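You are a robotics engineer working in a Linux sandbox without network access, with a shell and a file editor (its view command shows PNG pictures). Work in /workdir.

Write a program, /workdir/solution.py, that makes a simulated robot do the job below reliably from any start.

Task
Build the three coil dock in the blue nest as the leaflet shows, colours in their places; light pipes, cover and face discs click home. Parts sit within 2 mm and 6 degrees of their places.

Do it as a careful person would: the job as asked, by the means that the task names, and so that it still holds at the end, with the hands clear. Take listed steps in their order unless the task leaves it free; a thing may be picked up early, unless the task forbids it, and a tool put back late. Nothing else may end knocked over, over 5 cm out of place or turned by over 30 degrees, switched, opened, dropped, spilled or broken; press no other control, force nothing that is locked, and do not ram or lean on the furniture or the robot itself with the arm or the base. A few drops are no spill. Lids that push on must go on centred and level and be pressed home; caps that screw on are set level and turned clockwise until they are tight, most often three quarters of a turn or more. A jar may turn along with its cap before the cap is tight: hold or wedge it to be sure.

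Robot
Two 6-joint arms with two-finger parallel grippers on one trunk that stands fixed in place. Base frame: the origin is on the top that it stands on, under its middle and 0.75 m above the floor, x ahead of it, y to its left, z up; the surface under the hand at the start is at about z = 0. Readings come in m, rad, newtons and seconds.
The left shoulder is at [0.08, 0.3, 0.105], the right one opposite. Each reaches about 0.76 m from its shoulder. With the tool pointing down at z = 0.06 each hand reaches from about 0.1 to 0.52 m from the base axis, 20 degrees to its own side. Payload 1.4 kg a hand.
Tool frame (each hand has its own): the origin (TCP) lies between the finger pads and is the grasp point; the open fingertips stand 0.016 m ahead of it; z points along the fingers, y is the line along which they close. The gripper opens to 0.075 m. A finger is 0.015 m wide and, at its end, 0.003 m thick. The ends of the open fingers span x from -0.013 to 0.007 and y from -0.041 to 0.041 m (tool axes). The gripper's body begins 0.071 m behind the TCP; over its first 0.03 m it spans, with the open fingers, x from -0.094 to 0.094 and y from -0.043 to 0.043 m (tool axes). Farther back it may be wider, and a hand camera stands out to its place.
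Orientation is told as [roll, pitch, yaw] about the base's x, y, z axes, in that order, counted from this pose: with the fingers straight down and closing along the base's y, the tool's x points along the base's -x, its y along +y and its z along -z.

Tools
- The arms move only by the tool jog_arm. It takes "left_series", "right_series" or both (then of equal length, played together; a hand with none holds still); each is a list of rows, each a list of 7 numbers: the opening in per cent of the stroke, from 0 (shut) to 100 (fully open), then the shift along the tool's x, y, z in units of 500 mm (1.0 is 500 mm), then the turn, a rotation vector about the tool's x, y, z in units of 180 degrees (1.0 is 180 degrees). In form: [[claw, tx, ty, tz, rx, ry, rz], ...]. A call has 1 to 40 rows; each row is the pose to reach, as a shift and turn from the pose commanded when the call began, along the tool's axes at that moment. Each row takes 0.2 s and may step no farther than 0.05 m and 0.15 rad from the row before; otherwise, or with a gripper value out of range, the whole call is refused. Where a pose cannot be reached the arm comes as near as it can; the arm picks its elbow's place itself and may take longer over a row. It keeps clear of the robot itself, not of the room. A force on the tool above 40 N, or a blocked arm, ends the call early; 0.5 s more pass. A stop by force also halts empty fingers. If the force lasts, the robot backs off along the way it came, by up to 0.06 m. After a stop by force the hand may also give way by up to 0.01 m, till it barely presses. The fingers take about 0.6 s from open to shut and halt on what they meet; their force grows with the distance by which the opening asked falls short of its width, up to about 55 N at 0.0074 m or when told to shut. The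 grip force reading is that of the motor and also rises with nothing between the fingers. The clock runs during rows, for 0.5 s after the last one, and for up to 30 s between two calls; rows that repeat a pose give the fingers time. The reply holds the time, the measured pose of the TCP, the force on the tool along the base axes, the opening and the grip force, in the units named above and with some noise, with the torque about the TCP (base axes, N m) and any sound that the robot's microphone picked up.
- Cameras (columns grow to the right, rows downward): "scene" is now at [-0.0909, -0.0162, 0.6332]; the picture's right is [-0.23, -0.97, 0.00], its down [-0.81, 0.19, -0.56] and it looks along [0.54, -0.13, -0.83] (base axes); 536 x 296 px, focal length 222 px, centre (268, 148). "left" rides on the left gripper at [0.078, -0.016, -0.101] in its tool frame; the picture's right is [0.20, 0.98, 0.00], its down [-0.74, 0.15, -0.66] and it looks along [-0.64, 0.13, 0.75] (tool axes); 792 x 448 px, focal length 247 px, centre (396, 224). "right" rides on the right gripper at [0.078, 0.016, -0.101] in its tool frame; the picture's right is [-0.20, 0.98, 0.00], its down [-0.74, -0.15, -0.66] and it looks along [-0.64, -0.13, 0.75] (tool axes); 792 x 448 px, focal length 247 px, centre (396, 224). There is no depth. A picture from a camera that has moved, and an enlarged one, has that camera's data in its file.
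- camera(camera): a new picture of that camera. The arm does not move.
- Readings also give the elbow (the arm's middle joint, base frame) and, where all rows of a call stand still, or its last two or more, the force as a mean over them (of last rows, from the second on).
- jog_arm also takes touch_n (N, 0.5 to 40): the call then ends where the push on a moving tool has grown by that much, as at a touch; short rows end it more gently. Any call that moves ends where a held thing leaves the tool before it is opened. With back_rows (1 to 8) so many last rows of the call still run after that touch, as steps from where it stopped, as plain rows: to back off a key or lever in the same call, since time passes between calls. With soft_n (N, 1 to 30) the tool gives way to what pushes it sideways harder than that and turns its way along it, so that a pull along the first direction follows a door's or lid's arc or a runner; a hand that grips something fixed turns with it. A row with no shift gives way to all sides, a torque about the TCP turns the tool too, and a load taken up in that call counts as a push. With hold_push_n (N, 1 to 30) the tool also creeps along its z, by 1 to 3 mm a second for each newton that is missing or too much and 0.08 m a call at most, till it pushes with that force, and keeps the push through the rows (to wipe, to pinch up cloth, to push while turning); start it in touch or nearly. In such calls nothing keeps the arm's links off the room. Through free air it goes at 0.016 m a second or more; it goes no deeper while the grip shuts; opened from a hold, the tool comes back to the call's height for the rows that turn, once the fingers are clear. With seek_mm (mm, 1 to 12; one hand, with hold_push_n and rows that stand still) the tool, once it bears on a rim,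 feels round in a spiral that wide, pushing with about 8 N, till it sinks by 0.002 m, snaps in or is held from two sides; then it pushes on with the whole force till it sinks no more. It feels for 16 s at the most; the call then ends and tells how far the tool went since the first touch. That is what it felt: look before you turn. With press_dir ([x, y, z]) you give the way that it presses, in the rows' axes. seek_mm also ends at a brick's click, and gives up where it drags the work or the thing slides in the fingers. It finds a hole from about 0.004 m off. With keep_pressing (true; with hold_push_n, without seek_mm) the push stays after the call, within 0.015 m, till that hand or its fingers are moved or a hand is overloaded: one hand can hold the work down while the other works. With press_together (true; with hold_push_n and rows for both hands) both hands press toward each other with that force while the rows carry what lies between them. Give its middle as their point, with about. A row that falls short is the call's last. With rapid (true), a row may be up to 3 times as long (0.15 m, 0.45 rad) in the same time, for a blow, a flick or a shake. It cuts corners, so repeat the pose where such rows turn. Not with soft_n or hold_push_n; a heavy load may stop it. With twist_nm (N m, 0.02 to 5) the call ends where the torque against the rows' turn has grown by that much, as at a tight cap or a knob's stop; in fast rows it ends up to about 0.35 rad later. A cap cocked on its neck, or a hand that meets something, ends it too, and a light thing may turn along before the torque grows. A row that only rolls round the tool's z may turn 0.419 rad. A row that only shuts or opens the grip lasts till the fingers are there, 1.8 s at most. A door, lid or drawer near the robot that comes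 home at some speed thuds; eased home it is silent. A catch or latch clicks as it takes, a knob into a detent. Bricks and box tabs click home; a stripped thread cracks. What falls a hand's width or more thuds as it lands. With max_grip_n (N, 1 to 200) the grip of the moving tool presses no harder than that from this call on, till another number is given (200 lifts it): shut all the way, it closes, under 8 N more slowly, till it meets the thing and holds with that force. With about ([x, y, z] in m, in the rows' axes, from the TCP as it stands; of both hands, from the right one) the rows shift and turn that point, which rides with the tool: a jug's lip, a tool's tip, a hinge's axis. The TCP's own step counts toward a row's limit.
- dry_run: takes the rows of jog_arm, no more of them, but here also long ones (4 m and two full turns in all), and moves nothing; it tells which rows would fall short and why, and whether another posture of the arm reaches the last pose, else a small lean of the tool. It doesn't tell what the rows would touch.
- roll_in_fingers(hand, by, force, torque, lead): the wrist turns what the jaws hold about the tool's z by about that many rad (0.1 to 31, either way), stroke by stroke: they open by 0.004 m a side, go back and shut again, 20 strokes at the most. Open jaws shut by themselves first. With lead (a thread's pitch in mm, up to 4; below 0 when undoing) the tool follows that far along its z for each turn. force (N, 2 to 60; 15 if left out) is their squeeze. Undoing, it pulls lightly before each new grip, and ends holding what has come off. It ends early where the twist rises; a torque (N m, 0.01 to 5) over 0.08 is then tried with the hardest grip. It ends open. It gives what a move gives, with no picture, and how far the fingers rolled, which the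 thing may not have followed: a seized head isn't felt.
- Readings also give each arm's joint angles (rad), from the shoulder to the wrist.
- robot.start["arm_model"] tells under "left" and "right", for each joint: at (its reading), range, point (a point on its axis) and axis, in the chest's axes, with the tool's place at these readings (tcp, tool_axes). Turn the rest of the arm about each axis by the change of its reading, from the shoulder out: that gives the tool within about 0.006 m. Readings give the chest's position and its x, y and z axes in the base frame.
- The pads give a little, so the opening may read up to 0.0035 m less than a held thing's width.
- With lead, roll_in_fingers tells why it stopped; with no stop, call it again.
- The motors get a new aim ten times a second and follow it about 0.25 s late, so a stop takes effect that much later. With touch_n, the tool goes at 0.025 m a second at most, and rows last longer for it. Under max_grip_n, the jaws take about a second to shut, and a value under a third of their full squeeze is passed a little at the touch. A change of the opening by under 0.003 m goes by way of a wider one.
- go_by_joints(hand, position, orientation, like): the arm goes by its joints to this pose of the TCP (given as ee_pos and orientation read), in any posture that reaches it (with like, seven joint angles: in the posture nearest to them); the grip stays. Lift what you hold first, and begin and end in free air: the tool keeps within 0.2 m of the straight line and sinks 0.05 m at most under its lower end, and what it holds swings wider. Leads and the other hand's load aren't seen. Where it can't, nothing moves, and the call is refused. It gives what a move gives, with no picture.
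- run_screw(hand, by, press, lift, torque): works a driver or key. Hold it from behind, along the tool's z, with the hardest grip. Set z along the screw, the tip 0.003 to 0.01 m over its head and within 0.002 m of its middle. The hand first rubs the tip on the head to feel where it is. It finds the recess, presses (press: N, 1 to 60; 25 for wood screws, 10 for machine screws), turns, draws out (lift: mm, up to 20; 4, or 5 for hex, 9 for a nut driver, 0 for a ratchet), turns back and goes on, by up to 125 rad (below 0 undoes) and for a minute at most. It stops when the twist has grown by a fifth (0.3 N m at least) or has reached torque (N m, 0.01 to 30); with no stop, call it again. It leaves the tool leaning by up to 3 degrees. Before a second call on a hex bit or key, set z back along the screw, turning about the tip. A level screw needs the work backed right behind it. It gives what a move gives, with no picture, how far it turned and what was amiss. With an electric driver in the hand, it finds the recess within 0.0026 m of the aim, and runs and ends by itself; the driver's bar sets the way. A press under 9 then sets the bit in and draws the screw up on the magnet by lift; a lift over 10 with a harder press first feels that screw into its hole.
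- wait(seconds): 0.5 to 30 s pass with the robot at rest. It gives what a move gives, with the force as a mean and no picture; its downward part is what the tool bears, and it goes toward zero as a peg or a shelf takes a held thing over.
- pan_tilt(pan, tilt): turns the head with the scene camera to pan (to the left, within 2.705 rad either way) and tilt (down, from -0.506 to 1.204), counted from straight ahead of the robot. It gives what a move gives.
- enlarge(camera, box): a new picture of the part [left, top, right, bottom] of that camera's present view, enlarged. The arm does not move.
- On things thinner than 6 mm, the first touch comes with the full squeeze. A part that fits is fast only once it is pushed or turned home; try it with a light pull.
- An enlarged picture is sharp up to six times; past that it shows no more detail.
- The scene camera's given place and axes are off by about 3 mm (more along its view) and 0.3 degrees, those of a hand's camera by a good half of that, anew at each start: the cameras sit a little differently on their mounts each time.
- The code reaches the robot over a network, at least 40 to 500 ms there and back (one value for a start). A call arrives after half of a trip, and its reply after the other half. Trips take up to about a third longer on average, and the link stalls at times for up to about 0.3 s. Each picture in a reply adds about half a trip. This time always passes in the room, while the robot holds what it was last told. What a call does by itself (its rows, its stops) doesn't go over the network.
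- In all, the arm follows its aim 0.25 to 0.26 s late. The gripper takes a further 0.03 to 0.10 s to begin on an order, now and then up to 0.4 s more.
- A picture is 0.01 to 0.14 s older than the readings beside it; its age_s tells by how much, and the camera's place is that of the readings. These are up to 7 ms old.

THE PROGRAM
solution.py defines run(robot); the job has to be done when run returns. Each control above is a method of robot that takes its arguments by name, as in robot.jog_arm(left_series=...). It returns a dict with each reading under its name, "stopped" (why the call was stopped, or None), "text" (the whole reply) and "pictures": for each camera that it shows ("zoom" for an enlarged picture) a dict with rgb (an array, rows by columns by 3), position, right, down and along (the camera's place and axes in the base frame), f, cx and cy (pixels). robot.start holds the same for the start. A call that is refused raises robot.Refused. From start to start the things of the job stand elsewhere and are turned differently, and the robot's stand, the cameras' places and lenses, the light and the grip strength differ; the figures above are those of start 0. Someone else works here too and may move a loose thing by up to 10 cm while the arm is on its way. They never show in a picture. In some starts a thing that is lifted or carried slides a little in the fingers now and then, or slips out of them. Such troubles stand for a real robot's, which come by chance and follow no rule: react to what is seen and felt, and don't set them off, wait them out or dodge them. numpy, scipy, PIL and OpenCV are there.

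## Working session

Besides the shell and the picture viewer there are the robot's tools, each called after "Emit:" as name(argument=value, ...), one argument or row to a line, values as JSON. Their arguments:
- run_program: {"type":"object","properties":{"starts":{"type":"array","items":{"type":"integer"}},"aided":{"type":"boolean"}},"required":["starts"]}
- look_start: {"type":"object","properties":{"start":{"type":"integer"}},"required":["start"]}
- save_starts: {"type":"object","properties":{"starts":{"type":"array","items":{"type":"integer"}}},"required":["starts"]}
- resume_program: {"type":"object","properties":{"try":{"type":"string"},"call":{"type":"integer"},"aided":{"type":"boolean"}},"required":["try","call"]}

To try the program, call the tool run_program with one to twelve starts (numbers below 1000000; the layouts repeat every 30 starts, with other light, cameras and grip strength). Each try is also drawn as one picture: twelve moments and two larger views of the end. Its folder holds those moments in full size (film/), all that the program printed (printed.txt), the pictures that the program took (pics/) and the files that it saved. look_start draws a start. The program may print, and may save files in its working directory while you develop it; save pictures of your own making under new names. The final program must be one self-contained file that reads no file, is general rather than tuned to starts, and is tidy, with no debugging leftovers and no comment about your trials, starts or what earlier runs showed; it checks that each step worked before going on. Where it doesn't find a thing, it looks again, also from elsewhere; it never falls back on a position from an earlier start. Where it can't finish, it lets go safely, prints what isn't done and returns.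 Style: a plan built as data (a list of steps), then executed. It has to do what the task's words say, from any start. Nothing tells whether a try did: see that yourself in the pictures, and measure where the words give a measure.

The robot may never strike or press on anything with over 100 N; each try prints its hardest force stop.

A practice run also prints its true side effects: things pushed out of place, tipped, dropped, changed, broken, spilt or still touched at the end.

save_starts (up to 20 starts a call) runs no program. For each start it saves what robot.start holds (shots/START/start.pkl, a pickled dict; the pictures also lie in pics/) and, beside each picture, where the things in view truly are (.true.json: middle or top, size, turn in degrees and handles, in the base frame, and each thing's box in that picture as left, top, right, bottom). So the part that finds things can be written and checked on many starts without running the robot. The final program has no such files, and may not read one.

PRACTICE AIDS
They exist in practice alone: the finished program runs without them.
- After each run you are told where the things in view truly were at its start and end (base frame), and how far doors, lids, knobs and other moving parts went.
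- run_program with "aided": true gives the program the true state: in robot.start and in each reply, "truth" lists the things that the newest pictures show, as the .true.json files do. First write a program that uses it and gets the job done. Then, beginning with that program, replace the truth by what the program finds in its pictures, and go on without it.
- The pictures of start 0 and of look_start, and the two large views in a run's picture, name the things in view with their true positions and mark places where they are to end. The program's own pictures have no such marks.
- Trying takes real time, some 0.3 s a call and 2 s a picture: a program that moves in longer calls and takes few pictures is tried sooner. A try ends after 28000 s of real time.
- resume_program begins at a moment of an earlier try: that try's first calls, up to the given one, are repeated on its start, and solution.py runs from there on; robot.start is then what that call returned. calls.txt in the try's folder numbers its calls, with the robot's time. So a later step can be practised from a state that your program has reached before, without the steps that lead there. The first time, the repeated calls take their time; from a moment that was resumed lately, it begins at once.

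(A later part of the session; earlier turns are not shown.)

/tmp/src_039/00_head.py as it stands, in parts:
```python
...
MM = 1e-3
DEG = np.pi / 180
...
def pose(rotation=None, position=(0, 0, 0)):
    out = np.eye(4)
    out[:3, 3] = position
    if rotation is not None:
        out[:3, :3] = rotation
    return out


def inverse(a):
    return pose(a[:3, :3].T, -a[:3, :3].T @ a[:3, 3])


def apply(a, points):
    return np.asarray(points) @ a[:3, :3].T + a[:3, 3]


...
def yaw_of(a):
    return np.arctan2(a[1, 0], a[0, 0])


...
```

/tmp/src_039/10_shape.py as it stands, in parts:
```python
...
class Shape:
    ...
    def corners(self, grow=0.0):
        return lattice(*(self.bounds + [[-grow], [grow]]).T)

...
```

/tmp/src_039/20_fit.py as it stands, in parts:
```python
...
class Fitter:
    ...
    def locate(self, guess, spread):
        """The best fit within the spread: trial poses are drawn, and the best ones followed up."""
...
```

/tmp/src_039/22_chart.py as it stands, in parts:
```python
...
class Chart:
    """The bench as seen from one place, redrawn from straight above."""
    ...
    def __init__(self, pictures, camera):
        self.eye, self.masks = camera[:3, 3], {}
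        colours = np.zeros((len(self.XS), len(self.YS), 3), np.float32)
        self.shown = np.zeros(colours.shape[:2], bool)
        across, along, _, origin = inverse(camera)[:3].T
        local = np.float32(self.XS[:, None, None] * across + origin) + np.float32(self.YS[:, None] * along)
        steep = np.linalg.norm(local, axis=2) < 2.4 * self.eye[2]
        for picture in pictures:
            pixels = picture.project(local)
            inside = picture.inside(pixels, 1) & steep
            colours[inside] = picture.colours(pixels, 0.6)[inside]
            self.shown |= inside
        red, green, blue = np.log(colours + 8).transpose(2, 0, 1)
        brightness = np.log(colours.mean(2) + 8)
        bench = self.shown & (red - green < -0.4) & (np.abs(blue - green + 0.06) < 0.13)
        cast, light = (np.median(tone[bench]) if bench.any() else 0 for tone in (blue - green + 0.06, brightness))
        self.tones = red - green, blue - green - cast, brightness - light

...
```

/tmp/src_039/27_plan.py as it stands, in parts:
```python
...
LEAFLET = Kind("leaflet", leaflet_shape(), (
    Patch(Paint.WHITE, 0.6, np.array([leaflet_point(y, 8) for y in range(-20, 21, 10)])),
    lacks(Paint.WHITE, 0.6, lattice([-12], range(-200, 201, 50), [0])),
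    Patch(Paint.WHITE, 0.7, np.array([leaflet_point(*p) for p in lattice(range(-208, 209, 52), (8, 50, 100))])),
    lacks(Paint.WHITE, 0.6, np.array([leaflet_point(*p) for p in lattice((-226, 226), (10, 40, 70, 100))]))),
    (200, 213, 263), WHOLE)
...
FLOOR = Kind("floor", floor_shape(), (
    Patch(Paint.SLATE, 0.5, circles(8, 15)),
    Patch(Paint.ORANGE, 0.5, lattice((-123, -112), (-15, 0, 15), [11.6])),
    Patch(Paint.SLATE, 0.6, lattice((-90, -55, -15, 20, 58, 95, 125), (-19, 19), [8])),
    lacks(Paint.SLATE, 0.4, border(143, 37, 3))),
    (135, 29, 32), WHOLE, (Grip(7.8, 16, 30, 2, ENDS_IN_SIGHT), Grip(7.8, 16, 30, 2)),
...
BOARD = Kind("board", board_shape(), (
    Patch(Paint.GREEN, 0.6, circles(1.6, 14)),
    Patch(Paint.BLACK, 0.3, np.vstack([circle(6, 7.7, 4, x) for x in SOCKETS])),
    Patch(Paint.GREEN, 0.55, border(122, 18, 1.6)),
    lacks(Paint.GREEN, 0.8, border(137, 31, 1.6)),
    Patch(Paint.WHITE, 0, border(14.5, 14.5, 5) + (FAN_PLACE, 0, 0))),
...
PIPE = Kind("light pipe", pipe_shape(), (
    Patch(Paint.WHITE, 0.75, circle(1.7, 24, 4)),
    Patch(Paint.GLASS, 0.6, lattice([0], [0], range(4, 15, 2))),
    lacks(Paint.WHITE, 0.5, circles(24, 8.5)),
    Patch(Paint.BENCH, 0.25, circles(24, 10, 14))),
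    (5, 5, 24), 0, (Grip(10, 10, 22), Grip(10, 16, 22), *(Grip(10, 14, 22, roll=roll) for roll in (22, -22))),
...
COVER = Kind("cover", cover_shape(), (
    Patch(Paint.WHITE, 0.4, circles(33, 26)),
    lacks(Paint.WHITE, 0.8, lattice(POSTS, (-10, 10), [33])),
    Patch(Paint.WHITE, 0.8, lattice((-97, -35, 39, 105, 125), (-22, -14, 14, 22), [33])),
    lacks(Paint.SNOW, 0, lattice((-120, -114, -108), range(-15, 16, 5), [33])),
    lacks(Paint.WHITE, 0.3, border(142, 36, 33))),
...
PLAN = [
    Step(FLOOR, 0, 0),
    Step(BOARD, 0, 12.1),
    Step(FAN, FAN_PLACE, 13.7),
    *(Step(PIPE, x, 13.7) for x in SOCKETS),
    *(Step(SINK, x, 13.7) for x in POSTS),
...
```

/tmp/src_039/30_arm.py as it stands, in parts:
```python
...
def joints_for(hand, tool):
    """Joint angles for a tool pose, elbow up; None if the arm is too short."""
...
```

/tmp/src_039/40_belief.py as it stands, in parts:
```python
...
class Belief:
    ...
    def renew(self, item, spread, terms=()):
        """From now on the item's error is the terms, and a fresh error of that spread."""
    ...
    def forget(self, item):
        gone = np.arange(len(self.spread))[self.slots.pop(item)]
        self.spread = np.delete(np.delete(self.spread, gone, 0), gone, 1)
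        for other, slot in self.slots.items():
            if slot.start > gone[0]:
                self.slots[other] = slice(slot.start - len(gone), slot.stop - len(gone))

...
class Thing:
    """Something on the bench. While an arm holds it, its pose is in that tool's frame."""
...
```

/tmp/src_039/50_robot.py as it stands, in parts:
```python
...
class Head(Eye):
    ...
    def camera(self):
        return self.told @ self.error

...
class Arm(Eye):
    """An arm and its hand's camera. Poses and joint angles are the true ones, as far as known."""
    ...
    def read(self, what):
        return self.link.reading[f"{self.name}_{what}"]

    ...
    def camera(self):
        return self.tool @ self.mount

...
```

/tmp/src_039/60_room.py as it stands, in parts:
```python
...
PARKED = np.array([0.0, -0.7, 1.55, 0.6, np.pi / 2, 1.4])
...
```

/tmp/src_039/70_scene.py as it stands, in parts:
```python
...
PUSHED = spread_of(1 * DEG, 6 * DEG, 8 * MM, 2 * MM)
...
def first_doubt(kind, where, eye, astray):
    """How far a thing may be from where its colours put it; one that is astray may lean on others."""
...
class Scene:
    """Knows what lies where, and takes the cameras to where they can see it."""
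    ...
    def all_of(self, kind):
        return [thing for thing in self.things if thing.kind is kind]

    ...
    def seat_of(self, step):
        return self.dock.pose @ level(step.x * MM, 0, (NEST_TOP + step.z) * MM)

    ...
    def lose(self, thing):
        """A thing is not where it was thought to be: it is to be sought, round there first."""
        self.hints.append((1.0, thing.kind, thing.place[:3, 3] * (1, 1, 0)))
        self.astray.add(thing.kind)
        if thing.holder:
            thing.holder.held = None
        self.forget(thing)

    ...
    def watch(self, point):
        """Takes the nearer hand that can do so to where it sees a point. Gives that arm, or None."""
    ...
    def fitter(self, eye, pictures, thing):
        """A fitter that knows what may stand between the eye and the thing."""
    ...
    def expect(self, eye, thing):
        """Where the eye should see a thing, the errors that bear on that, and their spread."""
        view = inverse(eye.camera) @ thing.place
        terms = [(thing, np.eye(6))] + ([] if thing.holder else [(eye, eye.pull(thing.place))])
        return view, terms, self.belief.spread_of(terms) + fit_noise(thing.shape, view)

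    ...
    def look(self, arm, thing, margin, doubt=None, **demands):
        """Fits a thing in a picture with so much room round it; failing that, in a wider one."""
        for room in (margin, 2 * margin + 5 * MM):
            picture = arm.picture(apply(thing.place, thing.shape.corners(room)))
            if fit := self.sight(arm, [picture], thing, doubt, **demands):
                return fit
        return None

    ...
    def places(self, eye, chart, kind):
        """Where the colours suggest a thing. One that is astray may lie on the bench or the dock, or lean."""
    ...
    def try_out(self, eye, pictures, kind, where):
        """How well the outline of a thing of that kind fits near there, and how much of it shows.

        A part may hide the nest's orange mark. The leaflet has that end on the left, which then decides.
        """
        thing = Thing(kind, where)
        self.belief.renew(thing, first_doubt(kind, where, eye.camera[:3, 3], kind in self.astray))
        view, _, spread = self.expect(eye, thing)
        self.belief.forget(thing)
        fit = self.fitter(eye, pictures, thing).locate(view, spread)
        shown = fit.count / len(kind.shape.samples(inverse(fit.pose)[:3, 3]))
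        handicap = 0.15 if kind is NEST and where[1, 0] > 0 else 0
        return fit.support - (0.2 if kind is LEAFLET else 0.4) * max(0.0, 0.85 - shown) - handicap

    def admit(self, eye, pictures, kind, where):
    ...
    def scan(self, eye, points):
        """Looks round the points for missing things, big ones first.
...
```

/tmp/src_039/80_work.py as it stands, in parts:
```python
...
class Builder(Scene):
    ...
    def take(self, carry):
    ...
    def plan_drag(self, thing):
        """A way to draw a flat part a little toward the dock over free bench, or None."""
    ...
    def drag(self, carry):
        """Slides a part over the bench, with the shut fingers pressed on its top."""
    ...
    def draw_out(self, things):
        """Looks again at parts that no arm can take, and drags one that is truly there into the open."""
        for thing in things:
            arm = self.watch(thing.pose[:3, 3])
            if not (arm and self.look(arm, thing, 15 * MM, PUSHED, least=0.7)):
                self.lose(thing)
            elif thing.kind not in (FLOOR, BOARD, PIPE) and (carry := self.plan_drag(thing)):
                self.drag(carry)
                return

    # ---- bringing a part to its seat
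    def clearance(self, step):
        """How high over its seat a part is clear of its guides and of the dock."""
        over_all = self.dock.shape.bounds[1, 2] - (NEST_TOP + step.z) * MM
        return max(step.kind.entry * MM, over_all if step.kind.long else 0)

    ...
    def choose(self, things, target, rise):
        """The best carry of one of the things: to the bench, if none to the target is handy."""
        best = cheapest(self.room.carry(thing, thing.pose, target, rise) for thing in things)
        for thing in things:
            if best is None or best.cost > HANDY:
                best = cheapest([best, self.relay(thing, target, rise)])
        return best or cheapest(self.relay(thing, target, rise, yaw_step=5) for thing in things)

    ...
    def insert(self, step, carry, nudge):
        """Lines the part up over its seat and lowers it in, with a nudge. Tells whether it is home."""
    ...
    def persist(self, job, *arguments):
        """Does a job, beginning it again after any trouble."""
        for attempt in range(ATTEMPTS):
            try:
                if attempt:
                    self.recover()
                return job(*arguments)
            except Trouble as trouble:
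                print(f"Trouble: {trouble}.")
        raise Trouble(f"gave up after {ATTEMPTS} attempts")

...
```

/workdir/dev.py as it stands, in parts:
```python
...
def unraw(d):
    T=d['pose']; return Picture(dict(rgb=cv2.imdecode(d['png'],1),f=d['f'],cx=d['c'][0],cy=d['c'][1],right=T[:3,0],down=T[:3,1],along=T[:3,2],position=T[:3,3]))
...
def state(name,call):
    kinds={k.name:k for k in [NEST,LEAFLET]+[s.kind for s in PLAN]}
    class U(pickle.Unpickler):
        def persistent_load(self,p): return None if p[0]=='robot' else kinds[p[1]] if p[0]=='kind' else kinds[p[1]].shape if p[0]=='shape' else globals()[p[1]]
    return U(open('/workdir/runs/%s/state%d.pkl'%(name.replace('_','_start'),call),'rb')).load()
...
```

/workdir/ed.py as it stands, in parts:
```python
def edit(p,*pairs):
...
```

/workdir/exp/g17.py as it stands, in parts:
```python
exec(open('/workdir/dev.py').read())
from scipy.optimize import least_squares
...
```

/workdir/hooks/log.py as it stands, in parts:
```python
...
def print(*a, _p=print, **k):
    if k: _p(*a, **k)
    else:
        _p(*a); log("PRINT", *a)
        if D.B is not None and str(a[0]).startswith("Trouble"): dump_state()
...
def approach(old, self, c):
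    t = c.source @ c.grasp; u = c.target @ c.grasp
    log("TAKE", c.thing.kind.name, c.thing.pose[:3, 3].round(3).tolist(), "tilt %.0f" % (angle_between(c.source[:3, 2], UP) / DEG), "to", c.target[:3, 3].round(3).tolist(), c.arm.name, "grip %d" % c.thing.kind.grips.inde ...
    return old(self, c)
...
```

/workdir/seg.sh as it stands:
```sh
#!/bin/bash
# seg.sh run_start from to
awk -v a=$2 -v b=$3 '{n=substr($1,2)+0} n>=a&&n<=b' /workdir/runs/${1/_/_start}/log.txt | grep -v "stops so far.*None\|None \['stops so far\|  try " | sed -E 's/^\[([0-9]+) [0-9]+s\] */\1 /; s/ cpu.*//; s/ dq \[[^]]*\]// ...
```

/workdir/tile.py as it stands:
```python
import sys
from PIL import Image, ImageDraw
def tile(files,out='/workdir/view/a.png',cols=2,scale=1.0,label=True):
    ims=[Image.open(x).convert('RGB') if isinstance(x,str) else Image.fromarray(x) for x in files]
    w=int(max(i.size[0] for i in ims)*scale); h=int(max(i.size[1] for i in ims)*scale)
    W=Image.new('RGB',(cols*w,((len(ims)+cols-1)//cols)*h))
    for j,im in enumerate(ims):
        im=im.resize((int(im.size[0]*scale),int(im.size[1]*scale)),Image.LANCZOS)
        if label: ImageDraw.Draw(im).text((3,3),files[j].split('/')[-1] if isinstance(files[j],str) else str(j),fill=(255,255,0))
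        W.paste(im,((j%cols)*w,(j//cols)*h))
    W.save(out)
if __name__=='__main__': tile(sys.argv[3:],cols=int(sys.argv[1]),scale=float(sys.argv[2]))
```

```bash
cd /workdir && sed -n 1,16p runs/039_start259/log.txt | cut -c1-170; sed -n 48,80p runs/039_start259/log.txt | cut -c1-170; cat > /tmp/d3.py <<'E'
exec(open('/workdir/dev.py').read())
S=pickle.load(open('runs/039_start259/scan4.pkl','rb')); P=[unraw(p) for p in S['pics']]
B=state('039_259',491); arm=B.arms[0]
B.forget(B.all_of(COVER)[0])
J=joints_for('left',S['camera']@inverse(arm.mount))
Arm.joints=property(lambda self:J if self.name=='left' else PARKED)
src=open('src/22_chart.py').read()
for lim in ('2.4','3.0','3.5'):
    exec(src.replace('< 2.4 *','< %s *'%lim))
    chart=Chart(P,arm.camera); print('limit',lim)
    for where in B.places(arm,chart,COVER):
        thing=Thing(COVER,where); B.belief.renew(thing,first_doubt(COVER,where,arm.camera[:3,3],True)); view,_,spread=B.expect(arm,thing); B.belief.forget(thing)
        fit=B.fitter(arm,P,thing).locate(view,spread); W=arm.camera@fit.pose
        print(where[:3,3],'%.0f'%(yaw_of(where)/DEG),'lean %.0f'%np.degrees(np.arccos(where[2,2])),'->',W[:3,3],'%.0f'%(yaw_of(W)/DEG),'tilt %.0f'%np.degrees(np.arccos(W[2,2])),'sup %.2f n %d'%(fit.support,fit.count),'low %.0f'%(apply(W,COVER.shape.corners(0))[:,2].min()/MM))
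E
python /tmp/d3.py
```

```text
[1 1s]   grip left 75.0 -> 75.0 N 0.0
[3 3s]   grip right 75.0 -> 75.2 N 0.1
[7 12s]   move left n=40  at [293.8 257.6 533.7] err [-0.1  1.  -1.5] dq [ 3  0 -3 10 10 -3] F [-0.  0. -1.] w 75.0
[10 21s]   move right n=40  at [ 293.5 -257.6  534.5] err [-0.4 -0.9 -0.8] dq [-4 -5  8 -4  1  3] F [ 0. -0.  1.] w 75.2
[20 31s] SCAN 1 scene 8
[20 32s]   try scene nest [0.3  0.23] yaw -90 0.91
[20 32s]   try scene nest [0.3  0.22] yaw 89 0.72
[20 34s]   try scene leaflet [0.53 0.26] yaw -1 0.96
[20 34s]   try scene leaflet [0.59 0.5 ] yaw -66 0.58
[20 35s]   see#1 scene leaflet  OK 0.96 n=137 r(-0.1 0.2 0.3) t(0.1 -0.2 0.3) cpu 0.3
[20 35s]   see#2 scene nest  OK 0.91 n=378 r(0.1 0.1 -0.1) t(-0.6 0.0 -0.3) cpu 0.2
[20 36s]   try scene floor [0.15 0.48] yaw -25 0.90
[20 38s]   try scene board [0.33 0.56] yaw -92 0.87
[20 38s]   try scene board [0.33 0.55] yaw 91 0.75
[20 41s]   try scene cover [0.47 0.75] yaw -60 0.71
[20 43s]   try scene cover [0.54 0.63] yaw 121 0.65
[20 62s]   see#5 scene ferrite  OK 0.95 n=66 r(0.2 0.8 -0.0) t(3.6 -2.4 -1.8) cpu 0.1
[20 63s]   see#6 scene ferrite  OK 0.95 n=66 r(0.1 0.9 -0.0) t(4.1 2.2 -3.6) cpu 0.1
[20 63s]   see#7 scene ferrite  OK 0.95 n=66 r(0.3 0.9 -0.0) t(4.7 1.7 -3.3) cpu 0.1
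[20 63s]   see#8 scene fan  OK 0.94 n=106 r(0.0 -0.0 -5.4) t(0.7 1.1 -3.4) cpu 0.2
[20 64s]   see#9 scene blue coil  OK 0.94 n=130 r(-0.3 0.8 0.0) t(4.7 -0.5 -6.2) cpu 0.2
[20 65s]   see#10 scene heat sink  OK 0.94 n=156 r(-0.1 -0.2 3.0) t(-1.6 1.4 2.0) cpu 0.2
[20 66s]   see#11 scene heat sink  OK 0.93 n=156 r(0.0 -0.1 -4.4) t(-0.9 0.3 0.5) cpu 0.2
[20 67s]   see#12 scene yellow coil  OK 0.93 n=130 r(0.3 1.0 -0.0) t(6.1 -2.7 -7.5) cpu 0.2
[20 67s]   see#13 scene heat sink  OK 0.93 n=156 r(0.0 -0.1 -9.3) t(-0.1 0.4 1.7) cpu 0.2
[20 68s]   see#14 scene red coil  OK 0.93 n=130 r(-0.1 0.9 0.0) t(4.9 0.0 -6.6) cpu 0.2
[20 69s]   see#15 scene pink face disc  OK 0.92 n=137 r(-0.1 -0.2 0.0) t(-1.0 1.6 3.5) cpu 0.2
[20 69s]   see#16 scene black face disc  OK 0.92 n=87 r(0.1 0.1 -0.0) t(3.7 -0.3 -4.7) cpu 0.1
[20 70s]   see#17 scene grey face disc  OK 0.92 n=137 r(0.1 -0.5 0.0) t(-2.5 -0.1 2.9) cpu 0.2
[20 71s]   see#18 scene light pipe  OK 0.87 n=105 r(-0.0 -0.3 -0.0) t(0.1 -0.0 0.1) cpu 0.1
[20 71s]   see#19 scene light pipe  OK 0.86 n=105 r(0.3 -0.2 0.0) t(0.5 1.1 -0.2) cpu 0.1
[20 72s]   see#20 scene light pipe  OK 0.85 n=105 r(0.2 -0.2 0.0) t(-0.7 1.3 -0.8) cpu 0.1
[30 91s] SCAN 2 scene 8
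[30 92s]   see#21 scene nest  OK 0.90 n=365 r(0.0 0.2 0.0) t(-3.1 0.5 2.6) cpu 0.3
[31 111s]   move left n=33  at [278.6 227.9 150.9] err [-2.1 -0.6 -1.6] dq [ 3  5  4  5 -4 -4] F [0. 0. 1.] w 75.0
[32 113s]   see#22 left nest  OK 0.86 n=362 r(-0.6 -1.6 1.5) t(7.7 -1.4 -3.4) cpu 0.3
[33 120s]   move left n=39  at [399.5 680.9 117.5] err [0.5 2.9 1.8] dq [ -3   5 -13   2  -1  -4] F [-2. -2. -0.] w 75.0
[37 125s] SCAN 3 left 4
[37 125s]   see#23 left nest  FAIL 0.00 n=0 r(0.0 0.0 0.0) t(0.0 0.0 0.0) cpu 0.0
[37 128s]   try left cover [0.51 0.7 ] yaw 118 0.91
[37 130s]   try left cover [0.46 0.77] yaw -54 0.58
[37 133s]   see#24 left cover  OK 0.91 n=413 r(-0.7 -1.0 1.8) t(-0.1 6.9 4.3) cpu 0.6
[37 133s] SURVEYED missing []
[37 133s]   things [('leaflet', 0.53, 0.27), ('nest', 0.3, 0.23), ('floor', 0.15, 0.48), ('board', 0.32, 0.56), ('ferrite', 0.24, -0.16), ('ferrite', 0.24, -0.01), ('ferr
[37 133s] TAKE floor [0.148, 0.483, 0.008] tilt 20 to [0.298, 0.231, 0.01] left grip 0 cost 0.4 pitch -0 yaw 111 -> 45
[39 143s]   move left n=44  at [145.2 469.6  75.8] err [-0.1 -0.2 -0.3] dq [-1 -5  4 -2  0  5] F [ 0.  2. -0.] w 38.0
[40 145s]   see#25 left floor  OK 0.82 0.82 n=316 r(-2.4 1.2 0.1) t(-5.5 4.5 4.4) cpu 0.5
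[42 153s]   move left n=5  at [142.5 473.   62.6] err [1.5 1.  0.9] dq [ 3 -4  0 -6 -4 -2] F [-1. -1. -1.] w 18.1
[43 155s]   see#26 left floor  OK 0.80 n=337 r(-0.2 0.1 -0.2) t(-0.1 0.4 0.3) cpu 0.0
limit 2.4
[0.446 0.665 0.019] -51 lean 42 -> [ 0.468  0.691 -0.007] -58 tilt 35 sup 0.53 n 108 low -26
[0.452 0.682 0.011] -46 lean 22 -> [0.455 0.685 0.008] -48 tilt 22 sup 0.32 n 416 low -3
[0.514 0.642 0.   ] 120 lean 0 -> [ 0.519  0.639 -0.   ] 122 tilt 1 sup 0.58 n 413 low -3
[0.479 0.702 0.   ] -58 lean 0 -> [0.477 0.705 0.002] -58 tilt 1 sup 0.72 n 412 low -0
[0.491 0.614 0.011] 121 lean 22 -> [0.482 0.608 0.026] 121 tilt 6 sup 0.32 n 396 low 22
[0.449 0.671 0.019] 128 lean 42 -> [ 0.599  0.824 -0.147] 126 tilt 60 sup 0.51 n 181 low -181
limit 3.0
[0.446 0.665 0.019] -48 lean 42 -> [ 0.469  0.692 -0.008] -59 tilt 35 sup 0.54 n 108 low -26
[0.412 0.751 0.011] -64 lean 22 -> [0.404 0.714 0.032] -63 tilt 8 sup 0.33 n 424 low 23
[0.483 0.7   0.   ] 120 lean 0 -> [0.478 0.7   0.003] 122 tilt 1 sup 0.90 n 412 low 0
[0.435 0.773 0.   ] -57 lean 0 -> [0.438 0.768 0.003] -58 tilt 1 sup 0.57 n 424 low -0
[0.553 0.576 0.   ] 120 lean 0 -> [ 0.559  0.577 -0.002] 122 tilt 2 sup 0.50 n 301 low -6
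[0.514 0.626 0.011] 128 lean 22 -> [0.518 0.639 0.   ] 122 tilt 1 sup 0.57 n 413 low -3
[0.457 0.759 0.011] 103 lean 22 -> [ 0.467  0.782 -0.003] 112 tilt 27 sup 0.74 n 409 low -25
[0.461 0.674 0.019] 134 lean 42 -> [0.469 0.684 0.009] 124 tilt 63 sup 0.68 n 178 low -21
limit 3.5
[0.446 0.665 0.019] -48 lean 42 -> [ 0.469  0.692 -0.008] -59 tilt 35 sup 0.54 n 108 low -26
[0.412 0.751 0.011] -64 lean 22 -> [0.404 0.714 0.032] -63 tilt 8 sup 0.33 n 424 low 23
[0.483 0.7   0.   ] 120 lean 0 -> [0.478 0.7   0.003] 122 tilt 1 sup 0.90 n 412 low 0
[0.435 0.773 0.   ] -57 lean 0 -> [0.438 0.768 0.003] -58 tilt 1 sup 0.57 n 424 low -0
[0.553 0.576 0.   ] 120 lean 0 -> [ 0.559  0.577 -0.002] 122 tilt 2 sup 0.50 n 301 low -6
[0.514 0.626 0.011] 128 lean 22 -> [0.518 0.639 0.   ] 122 tilt 1 sup 0.57 n 413 low -3
[0.457 0.759 0.011] 103 lean 22 -> [ 0.467  0.782 -0.003] 112 tilt 27 sup 0.74 n 409 low -25
[0.461 0.674 0.019] 134 lean 42 -> [0.469 0.684 0.009] 124 tilt 63 sup 0.68 n 178 low -21
```

```bash
cd /workdir && python - <<'E'
import sys; sys.path.insert(0,'/workdir')
from ed import edit
edit('src/22_chart.py',("< 2.4 * self.eye[2]","< 3 * self.eye[2]"))
edit('src/70_scene.py',
('''        A part may hide the nest's orange mark. The leaflet has that end on the left, which then decides.
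''','''        A part may hide the nest's orange mark. The leaflet has that end on the left, which then decides.
        A fit that sinks a part into the bench lies on the wrong edges.
'''),
('''        return fit.support - (0.2 if kind is LEAFLET else 0.4) * max(0.0, 0.85 - shown) - handicap
''','''        if kind.grips:
            handicap = max(0, -apply(eye.camera @ fit.pose, kind.shape.corners())[:, 2].min() / (50 * MM) - 0.4)
        return fit.support - (0.2 if kind is LEAFLET else 0.4) * max(0.0, 0.85 - shown) - handicap
'''))
edit('src/80_work.py',
('''        """Looks again at parts that no arm can take, and drags one that is truly there into the open."""
        for thing in things:
            arm = self.watch(thing.pose[:3, 3])
            if not (arm and self.look(arm, thing, 15 * MM, PUSHED, least=0.7)):
                self.lose(thing)
            elif thing.kind not in (FLOOR, BOARD, PIPE) and (carry := self.plan_drag(thing)):
                self.drag(carry)
                return
''','''        """Looks again at parts that no arm can take.

        If that shows nothing new, one is dragged into the open, or else they are left to be sought afresh.
        """
        for thing in things:
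            arm = self.watch(thing.pose[:3, 3])
            if not (fit := arm and self.look(arm, thing, 15 * MM, PUSHED, least=0.7)):
                self.lose(thing)
            elif np.linalg.norm(fit.step[3:]) > 4 * MM:
                return
            elif thing.kind not in (FLOOR, BOARD, PIPE) and (carry := self.plan_drag(thing)):
                self.drag(carry)
                return
            else:
                self.forget(thing)
'''))
E
grep -n "def corners" -A6 src/10_shape.py; python sum.py 039
```

```text
139:    def corners(self, grow=0.0):
140-        return lattice(*(self.bounds + [[-grow], [grow]]).T)
141-
142-    def span(self):
143-        return np.ptp(np.vstack(self.edges)[:, :3], axis=0).max()
144-
145-    def distances(self, points):
== 240
   516 PRINT All parts are fitted.
   516 END cpu 98
== 242
   126 SETDOWN
   295 !! jog_arm stopped in row 11 (right hand): the held thing left the tool; the commanded pose is now the measured one ['stopped in row 11 (right han
   295 PRINT Trouble: the right arm was stopped: stopped in row 11 (right hand): the held thing left the tool; the commanded pose is now the measured one
   368 INSERT ferrite False  clicks 3/3 r(9.3 -9.4 0.8) t(-1.5 -2.4 6.2)
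   381 INSERT ferrite False [ 0.7 -1. ] clicks 3/3 r(-0.6 0.7 0.0) t(-1.9 -4.6 6.4)
   381 PRINT Trouble: the ferrite does not go in.
   383 SETDOWN
   628 PRESS black face disc -72 0
   679 PRINT All parts are fitted.
   679 END cpu 128
== 243
   37 SURVEYED missing ['grey face disc']
   65 PRINT Trouble: the floor does not sit right.
   140 SETDOWN
   479 INSERT yellow coil False  clicks 3/3 r(-0.1 -0.0 -0.0) t(0.2 -1.6 4.6)
   527 SETDOWN
   685 PRINT All parts are fitted.
   685 END cpu 116
== 259
   181 SETDOWN
   479 !! jog_arm stopped in row 9 (left hand): the held thing left the tool; the commanded pose is now the measured one ['stopped in row 9 (left hand): 
   479 PRINT Trouble: the left arm was stopped: stopped in row 9 (left hand): the held thing left the tool; the commanded pose is now the measured one.
   491 PRINT Trouble: no cover lay where an arm could take it.
   495 PRINT Trouble: no cover lay where an arm could take it.
   499 PRINT Trouble: no cover lay where an arm could take it.
   503 PRINT Trouble: no cover lay where an arm could take it.
   507 PRINT Trouble: no cover lay where an arm could take it.
   511 PRINT Trouble: no cover lay where an arm could take it.
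   515 PRINT Trouble: no cover lay where an arm could take it.
   515 PRINT Stopped: gave up after 8 attempts.
   519 PRINT Not fitted: cover, black face disc, grey face disc, pink face disc.
   519 END cpu 134
== 260
   517 PRINT All parts are fitted.
   517 END cpu 93
== 261
   101 SETDOWN
   506 PRESS black face disc -72 0
   558 PRINT All parts are fitted.
   558 END cpu 104
== 264
   117 SETDOWN
   359 !! jog_arm stopped in row 11 (left hand): the held thing left the tool; the commanded pose is now the measured one ['stopped in row 11 (left hand)
   359 PRINT Trouble: the left arm was stopped: stopped in row 11 (left hand): the held thing left the tool; the commanded pose is now the measured one.
   411 PRINT Trouble: the fingers do not get down beside the ferrite.
   458 INSERT blue coil False  clicks 3/3 r(0.1 -0.1 0.0) t(-1.0 1.0 4.8)
   591 PRESS black face disc -72 0
   609 SETDOWN
   659 SETDOWN
   692 PRINT All parts are fitted.
   692 END cpu 120
== 265
   427 SETDOWN
   489 PRESS black face disc -72 0
   521 PRESS grey face disc 2 0
   553 PRINT All parts are fitted.
   553 END cpu 97
== 268
   409 INSERT blue coil False  clicks 3/3 r(0.3 0.2 -0.0) t(-0.6 3.2 5.8)
   546 PRESS black face disc -72 0
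   574 !! jog_arm None ['heard: pop']
   577 PRESS grey face disc 2 0
   589 PRINT Trouble: the pink face disc has moved.
   624 PRINT All parts are fitted.
   624 END cpu 112
== 269
   216 !! jog_arm stopped in row 8 (left hand): the held thing left the tool; the commanded pose is now the measured one ['stopped in row 8 (left hand): 
   216 PRINT Trouble: the left arm was stopped: stopped in row 8 (left hand): the held thing left the tool; the commanded pose is now the measured one.
   550 PRESS black face disc -72 0
   619 PRINT All parts are fitted.
   619 END cpu 113
```

```bash
cd /workdir; ./seg.sh 039_243 50 100 170 | grep -v "  move\| move " ; ./seg.sh 039_268 540 624 150 | grep -v " move "
```

```text
50 see#26 left floor HELD OK 0.85 n=260 r(0.8 2.0 -0.0) t(-0.8 -0.2 1.9)
53 see#27 left nest OK 0.89 n=109 r(0.1 0.1 0.4) t(-0.5 0.7 0.8)
53 see#28 left floor HELD OK 0.83 0.86 n=258 r(0.1 0.2 -0.1) t(-0.3 0.3 0.9)
55 see#29 left nest OK 0.87 n=129 r(0.3 0.1 -0.2) t(0.6 -1.1 0.8)
55 see#30 left floor HELD OK 0.85 0.87 n=257 r(0.0 0.1 -0.0) t(-0.2 0.2 0.6)
57 see#31 left nest OK 0.91 n=122 r(0.1 0.0 0.1) t(-0.3 0.6 0.2)
57 see#32 left floor HELD OK 0.85 0.87 n=257 r(0.0 0.1 -0.0) t(-0.2 0.1 0.5)
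60 see#33 left nest OK 0.89 n=136 r(-0.0 0.2 0.1) t(-0.5 -0.2 -0.2)
60 see#34 left floor HELD OK 0.77 0.86 n=243 r(-0.0 0.2 0.1) t(-0.4 0.2 0.8)
60 INSERT floor True clicks 0/0 r(-0.3 -0.5 0.1) t(2.0 0.5 0.3)
61 grip left 15.8 -> 16.1 N 0.0
64 see#35 left nest OK 0.91 n=306 r(-0.2 0.3 0.1) t(-0.6 0.6 -0.9)
65 see#36 left floor OK 0.92 0.92 n=499 r(3.5 0.2 0.7) t(0.2 1.5 2.3)
65 CHECK floor r(3.4 0.2 0.7) t(0.3 1.6 1.9)
65 PRINT Trouble: the floor does not sit right.
68 see#37 left nest OK 0.89 n=303 r(-0.0 -0.1 0.2) t(0.3 1.5 -0.1)
69 see#38 left floor OK 0.92 0.83 n=467 r(3.8 -0.1 0.7) t(0.1 1.6 2.1)
69 CHECK floor r(3.8 -0.1 0.7) t(0.1 1.7 1.9)
69 TAKE floor [0.301, 0.127, 0.012] tilt 4 to [0.299, 0.127, 0.01] left grip 0 cost 0.1 pitch -0 yaw -30 -> -30
71 see#39 left floor OK 0.92 n=496 r(0.1 0.1 -0.1) t(1.4 -0.3 0.5)
74 see#40 left floor OK 0.92 n=439 r(0.0 0.1 -0.1) t(0.5 -0.7 0.0)
76 see#41 left floor OK 0.90 n=422 r(0.0 0.1 0.1) t(0.2 -0.0 -0.3)
78 grip left 0.0 -> 7.3 N 43.4
80 see#42 left floor HELD OK 0.87 n=437 r(0.1 0.2 0.0) t(-0.1 0.4 0.0)
82 see#43 left nest OK 0.92 n=145 r(-0.1 -0.0 -0.1) t(0.7 -0.7 0.1)
82 see#44 left floor HELD OK 0.87 n=437 r(0.0 0.0 0.0) t(-0.0 -0.0 0.1)
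84 see#45 left nest OK 0.92 n=249 r(-0.1 0.0 -0.0) t(0.2 0.1 -0.1)
84 see#46 left floor HELD OK 0.87 n=437 r(0.0 0.0 -0.0) t(-0.0 -0.0 0.0)
87 see#47 left nest OK 0.89 n=328 r(-0.1 -0.0 0.0) t(0.2 0.3 -0.1)
87 see#48 left floor HELD OK 0.89 n=385 r(0.1 0.2 -0.0) t(-0.1 -0.1 0.2)
87 INSERT floor True clicks 0/0 r(0.2 -0.2 -0.1) t(0.0 0.4 0.3)
88 grip left 15.8 -> 16.1 N 0.1
91 see#49 left nest OK 0.92 n=296 r(0.0 0.2 -0.1) t(-1.2 0.6 0.1)
92 see#50 left floor OK 0.92 0.89 n=511 r(0.0 -0.0 -0.2) t(-0.3 0.3 0.5)
92 CHECK floor r(0.0 -0.0 -0.2) t(-0.3 0.3 0.4)
92 TAKE board [0.311, 0.453, 0.013] tilt 0 to [0.3, 0.126, 0.022] left grip 0 cost 0.6 pitch -0 yaw -89 -> -91
95 see#51 left board OK 0.88 n=314 r(-0.4 0.5 -0.1) t(-1.8 -0.7 -0.5)
98 see#52 left board OK 0.88 n=315 r(-0.2 0.1 0.1) t(-0.3 -0.3 0.1)
100 see#53 left board OK 0.88 n=272 r(-0.2 0.0 -0.1) t(0.2 0.2 -0.1)
542 see#325 right nest OK 0.86 n=154 r(0.2 -0.4 -0.0) t(1.1 -0.4 -1.7)
542 see#326 right black face disc HELD OK 0.72 0.74 n=61 r(0.0 0.0 0.0) t(0.0 0.0 -0.0)
542 INSERT black face disc True clicks 4/5 r(0.2 -0.1 0.0) t(0.4 0.3 2.2)
543 grip right 60.0 -> 59.4 N 0.2
545 see#327 right nest OK 0.78 n=216 r(0.1 0.1 0.0) t(-1.2 0.3 1.5)
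546 see#328 right black face disc OK 0.86 0.86 n=89 r(0.3 -0.4 -0.0) t(0.6 -0.3 1.3)
546 CHECK black face disc r(0.3 -0.3 0.0) t(0.5 -0.3 1.2)
546 PRESS black face disc -72 0
551 see#329 left nest OK 0.87 n=1103 r(0.0 0.1 -0.1) t(-0.3 0.5 -0.2)
553 !! jog_arm None ['heard: snap']
554 TAKE grey face disc [0.445, -0.214, 0.0] tilt 0 to [0.307, 0.027, 0.041] right grip 0 cost 1.4 pitch 8 yaw 15 -> 90
559 see#330 right grey face disc OK 0.87 n=133 r(0.0 0.3 0.0) t(0.3 0.1 -1.8)
561 see#331 right grey face disc OK 0.85 n=133 r(0.0 0.1 -0.0) t(0.4 -0.3 -0.6)
563 see#332 right grey face disc OK 0.84 n=133 r(0.1 0.0 0.0) t(0.2 0.1 -0.6)
564 grip right 0.0 -> 50.9 N 16.3
566 see#333 right grey face disc HELD OK 0.82 0.82 n=116 r(0.2 0.1 -0.0) t(1.1 0.1 0.4)
568 see#334 right nest OK 0.81 n=315 r(0.1 0.2 0.1) t(-0.9 -0.3 2.5)
568 see#335 right grey face disc HELD OK 0.89 n=116 r(0.3 -0.3 -0.0) t(0.2 0.1 -0.1)
570 see#336 right nest OK 0.81 n=295 r(-0.0 -0.0 -0.1) t(0.6 0.8 0.2)
570 see#337 right grey face disc HELD OK 0.88 n=116 r(0.1 -0.0 -0.0) t(0.0 0.0 -0.1)
573 !! jog_arm None ['heard: snap']
573 INSERT grey face disc True clicks 6/6 r(-0.0 0.1 0.0) t(-0.6 0.2 -0.4)
574 !! jog_arm None ['heard: pop']
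574 grip right 60.0 -> 59.8 N 0.1
576 see#338 right nest OK 0.78 n=406 r(0.0 0.0 -0.0) t(0.1 0.3 1.0)
577 see#339 right grey face disc OK 0.88 0.75 n=133 r(0.1 -0.1 0.0) t(0.4 0.3 1.1)
577 CHECK grey face disc r(0.1 -0.1 0.0) t(0.4 0.3 1.0)
577 PRESS grey face disc 2 0
579 see#340 right nest OK 0.81 n=894 r(0.2 0.2 -0.1) t(0.4 1.0 1.2)
582 !! jog_arm None ['heard: snap']
583 TAKE pink face disc [0.274, -0.494, 0.0] tilt 0 to [0.307, -0.047, 0.041] right grip 0 cost 1.1 pitch -0 yaw -30 -> 90
586 see#341 right pink face disc OK 0.88 n=132 r(0.0 0.5 -0.1) t(-1.5 -0.8 -1.2)
588 see#342 right pink face disc FAIL 0.15 n=132 r(-0.1 -0.0 -0.3) t(-0.8 -2.4 0.7)
589 see#343 right pink face disc FAIL 0.17 n=132 r(-0.1 -0.1 -0.2) t(0.2 -1.8 0.5)
589 PRINT Trouble: the pink face disc has moved.
598 SCAN 3 right 6
598 see#344 right nest FAIL 0.00 n=0 r(0.0 0.0 0.0) t(0.0 0.0 0.0)
598 see#345 right pink face disc OK 0.87 n=121 r(-22.1 -0.5 0.0) t(-7.0 -5.1 -8.0)
598 SURVEYED missing []
598 things [('leaflet', 0.52, 0.07), ('nest', 0.31, 0.03), ('pink fa', 0.35, -0.48)]
598 TAKE pink face disc [0.345, -0.484, 0.001] tilt 0 to [0.307, -0.047, 0.041] right grip 0 cost 1.1 pitch -0 yaw -36 -> 90
600 see#346 right pink face disc OK 0.88 n=133 r(0.0 0.1 -0.0) t(-0.8 0.4 -2.2)
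602 see#347 right pink face disc OK 0.88 n=132 r(0.1 0.1 0.1) t(-0.9 -0.5 -0.9)
604 see#348 right pink face disc OK 0.87 n=132 r(-0.0 -0.0 0.0) t(-0.2 -0.1 -0.4)
605 grip right 0.0 -> 50.6 N 16.7
607 see#349 right pink face disc HELD OK 0.88 n=112 r(0.4 -0.4 -0.0) t(0.2 0.2 -0.1)
610 see#350 right nest OK 0.83 n=488 r(-0.0 0.1 0.0) t(0.3 -0.2 1.0)
610 see#351 right pink face disc HELD OK 0.89 n=111 r(-0.1 0.4 -0.0) t(-0.2 -0.0 -0.2)
612 see#352 right nest OK 0.84 n=448 r(-0.0 0.0 -0.0) t(0.4 0.3 0.2)
612 see#353 right pink face disc HELD OK 0.88 n=111 r(-0.2 -0.1 -0.0) t(-0.1 0.0 -0.3)
614 see#354 right nest OK 0.84 n=454 r(-0.0 0.0 -0.0) t(0.2 0.0 0.3)
614 see#355 right pink face disc HELD OK 0.88 n=111 r(-0.1 -0.1 -0.0) t(-0.1 0.0 -0.2)
616 !! jog_arm None ['heard: snap']
616 INSERT pink face disc True clicks 7/7 r(0.2 0.2 -0.0) t(0.1 0.1 0.3)
617 grip right 60.0 -> 59.6 N 0.1
619 see#356 right nest OK 0.83 n=625 r(0.1 -0.1 0.1) t(0.4 0.5 0.7)
620 see#357 right pink face disc OK 0.85 0.71 n=110 r(0.1 0.1 0.0) t(-0.1 0.2 -0.0)
620 CHECK pink face disc r(0.0 0.1 -0.0) t(-0.0 0.1 0.1)
624 PRINT All parts are fitted.
624 END
```

```bash
cd /workdir && python - <<'E'
import sys; sys.path.insert(0,'/workdir')
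from ed import edit
edit('src/80_work.py',
('''            except Trouble as trouble:
                print(f"Trouble: {trouble}.")''','''            except (Trouble, np.linalg.LinAlgError) as trouble:
                print(f"Trouble: {trouble}.")'''))
E
cat build.sh; ./build.sh log && python -c "import solution" ; python /tmp/d3.py | tail -9; rm -f log.txt; rmdir ov 2>/dev/null; df -h /workdir | tail -1
```

```text
#!/bin/bash
# build.sh [hook ...]  -> solution.py
cd /workdir; cat src/*.py > solution.py; for h in "$@"; do cat hooks/$h.py >> solution.py; done; python -m py_compile solution.py && wc -l solution.py
2504 solution.py
limit 3.5
[0.446 0.665 0.019] -48 lean 42 -> [ 0.469  0.692 -0.008] -59 tilt 35 sup 0.54 n 108 low -26
[0.412 0.751 0.011] -64 lean 22 -> [0.404 0.714 0.032] -63 tilt 8 sup 0.33 n 424 low 23
[0.483 0.7   0.   ] 120 lean 0 -> [0.478 0.7   0.003] 122 tilt 1 sup 0.90 n 412 low 0
[0.435 0.773 0.   ] -57 lean 0 -> [0.438 0.768 0.003] -58 tilt 1 sup 0.57 n 424 low -0
[0.553 0.576 0.   ] 120 lean 0 -> [ 0.559  0.577 -0.002] 122 tilt 2 sup 0.50 n 301 low -6
[0.514 0.626 0.011] 128 lean 22 -> [0.518 0.639 0.   ] 122 tilt 1 sup 0.57 n 413 low -3
[0.457 0.759 0.011] 103 lean 22 -> [ 0.467  0.782 -0.003] 112 tilt 27 sup 0.74 n 409 low -25
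[0.461 0.674 0.019] 134 lean 42 -> [0.469 0.684 0.009] 124 tilt 63 sup 0.68 n 178 low -21
/dev/vda        252G   20G   63G  24% /
```

```bash
cd /workdir && cat > /tmp/d4.py <<'E'
exec(open('/workdir/dev.py').read())
S=pickle.load(open('runs/039_start259/scan4.pkl','rb')); P=[unraw(p) for p in S['pics']]
B=state('039_259',491); arm=B.arms[0]
B.forget(B.all_of(COVER)[0])
J=joints_for('left',S['camera']@inverse(arm.mount))
Arm.joints=property(lambda self:J if self.name=='left' else PARKED)
arm.tiles=lambda pts:P
old=Scene.try_out
def t(self,e,p,k,w):
    m=old(self,e,p,k,w); print(k.name,w[:3,3],'%.2f'%m); return m
Scene.try_out=t
B.scan(arm,None); th=B.all_of(COVER)[0]; print(th.pose[:3,3],yaw_of(th.pose)/DEG)
step=[s for s in PLAN if s.kind is COVER][0]
c=B.choose([th],B.seat_of(step),B.clearance(step)+.014); print(c and (c.cost,c.target[:3,3],c.grip))
E
python /tmp/d4.py
```

```text
cover [0.446 0.665 0.019] 0.41
cover [0.412 0.751 0.011] 0.33
cover [0.483 0.7   0.   ] 0.90
cover [0.435 0.773 0.   ] 0.57
cover [0.553 0.576 0.   ] 0.45
cover [0.514 0.626 0.011] 0.57
cover [0.457 0.759 0.011] 0.63
cover [0.461 0.674 0.019] 0.66
[0.478 0.7   0.002] 121.9039819074616
(np.float64(11.086634930498704), array([0.44, 0.4 , 0.  ]), Grip(width=28.6, tips=25, top=33, x=-35, yaws=(90, 270), push=0.0, roll=0.0))
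```

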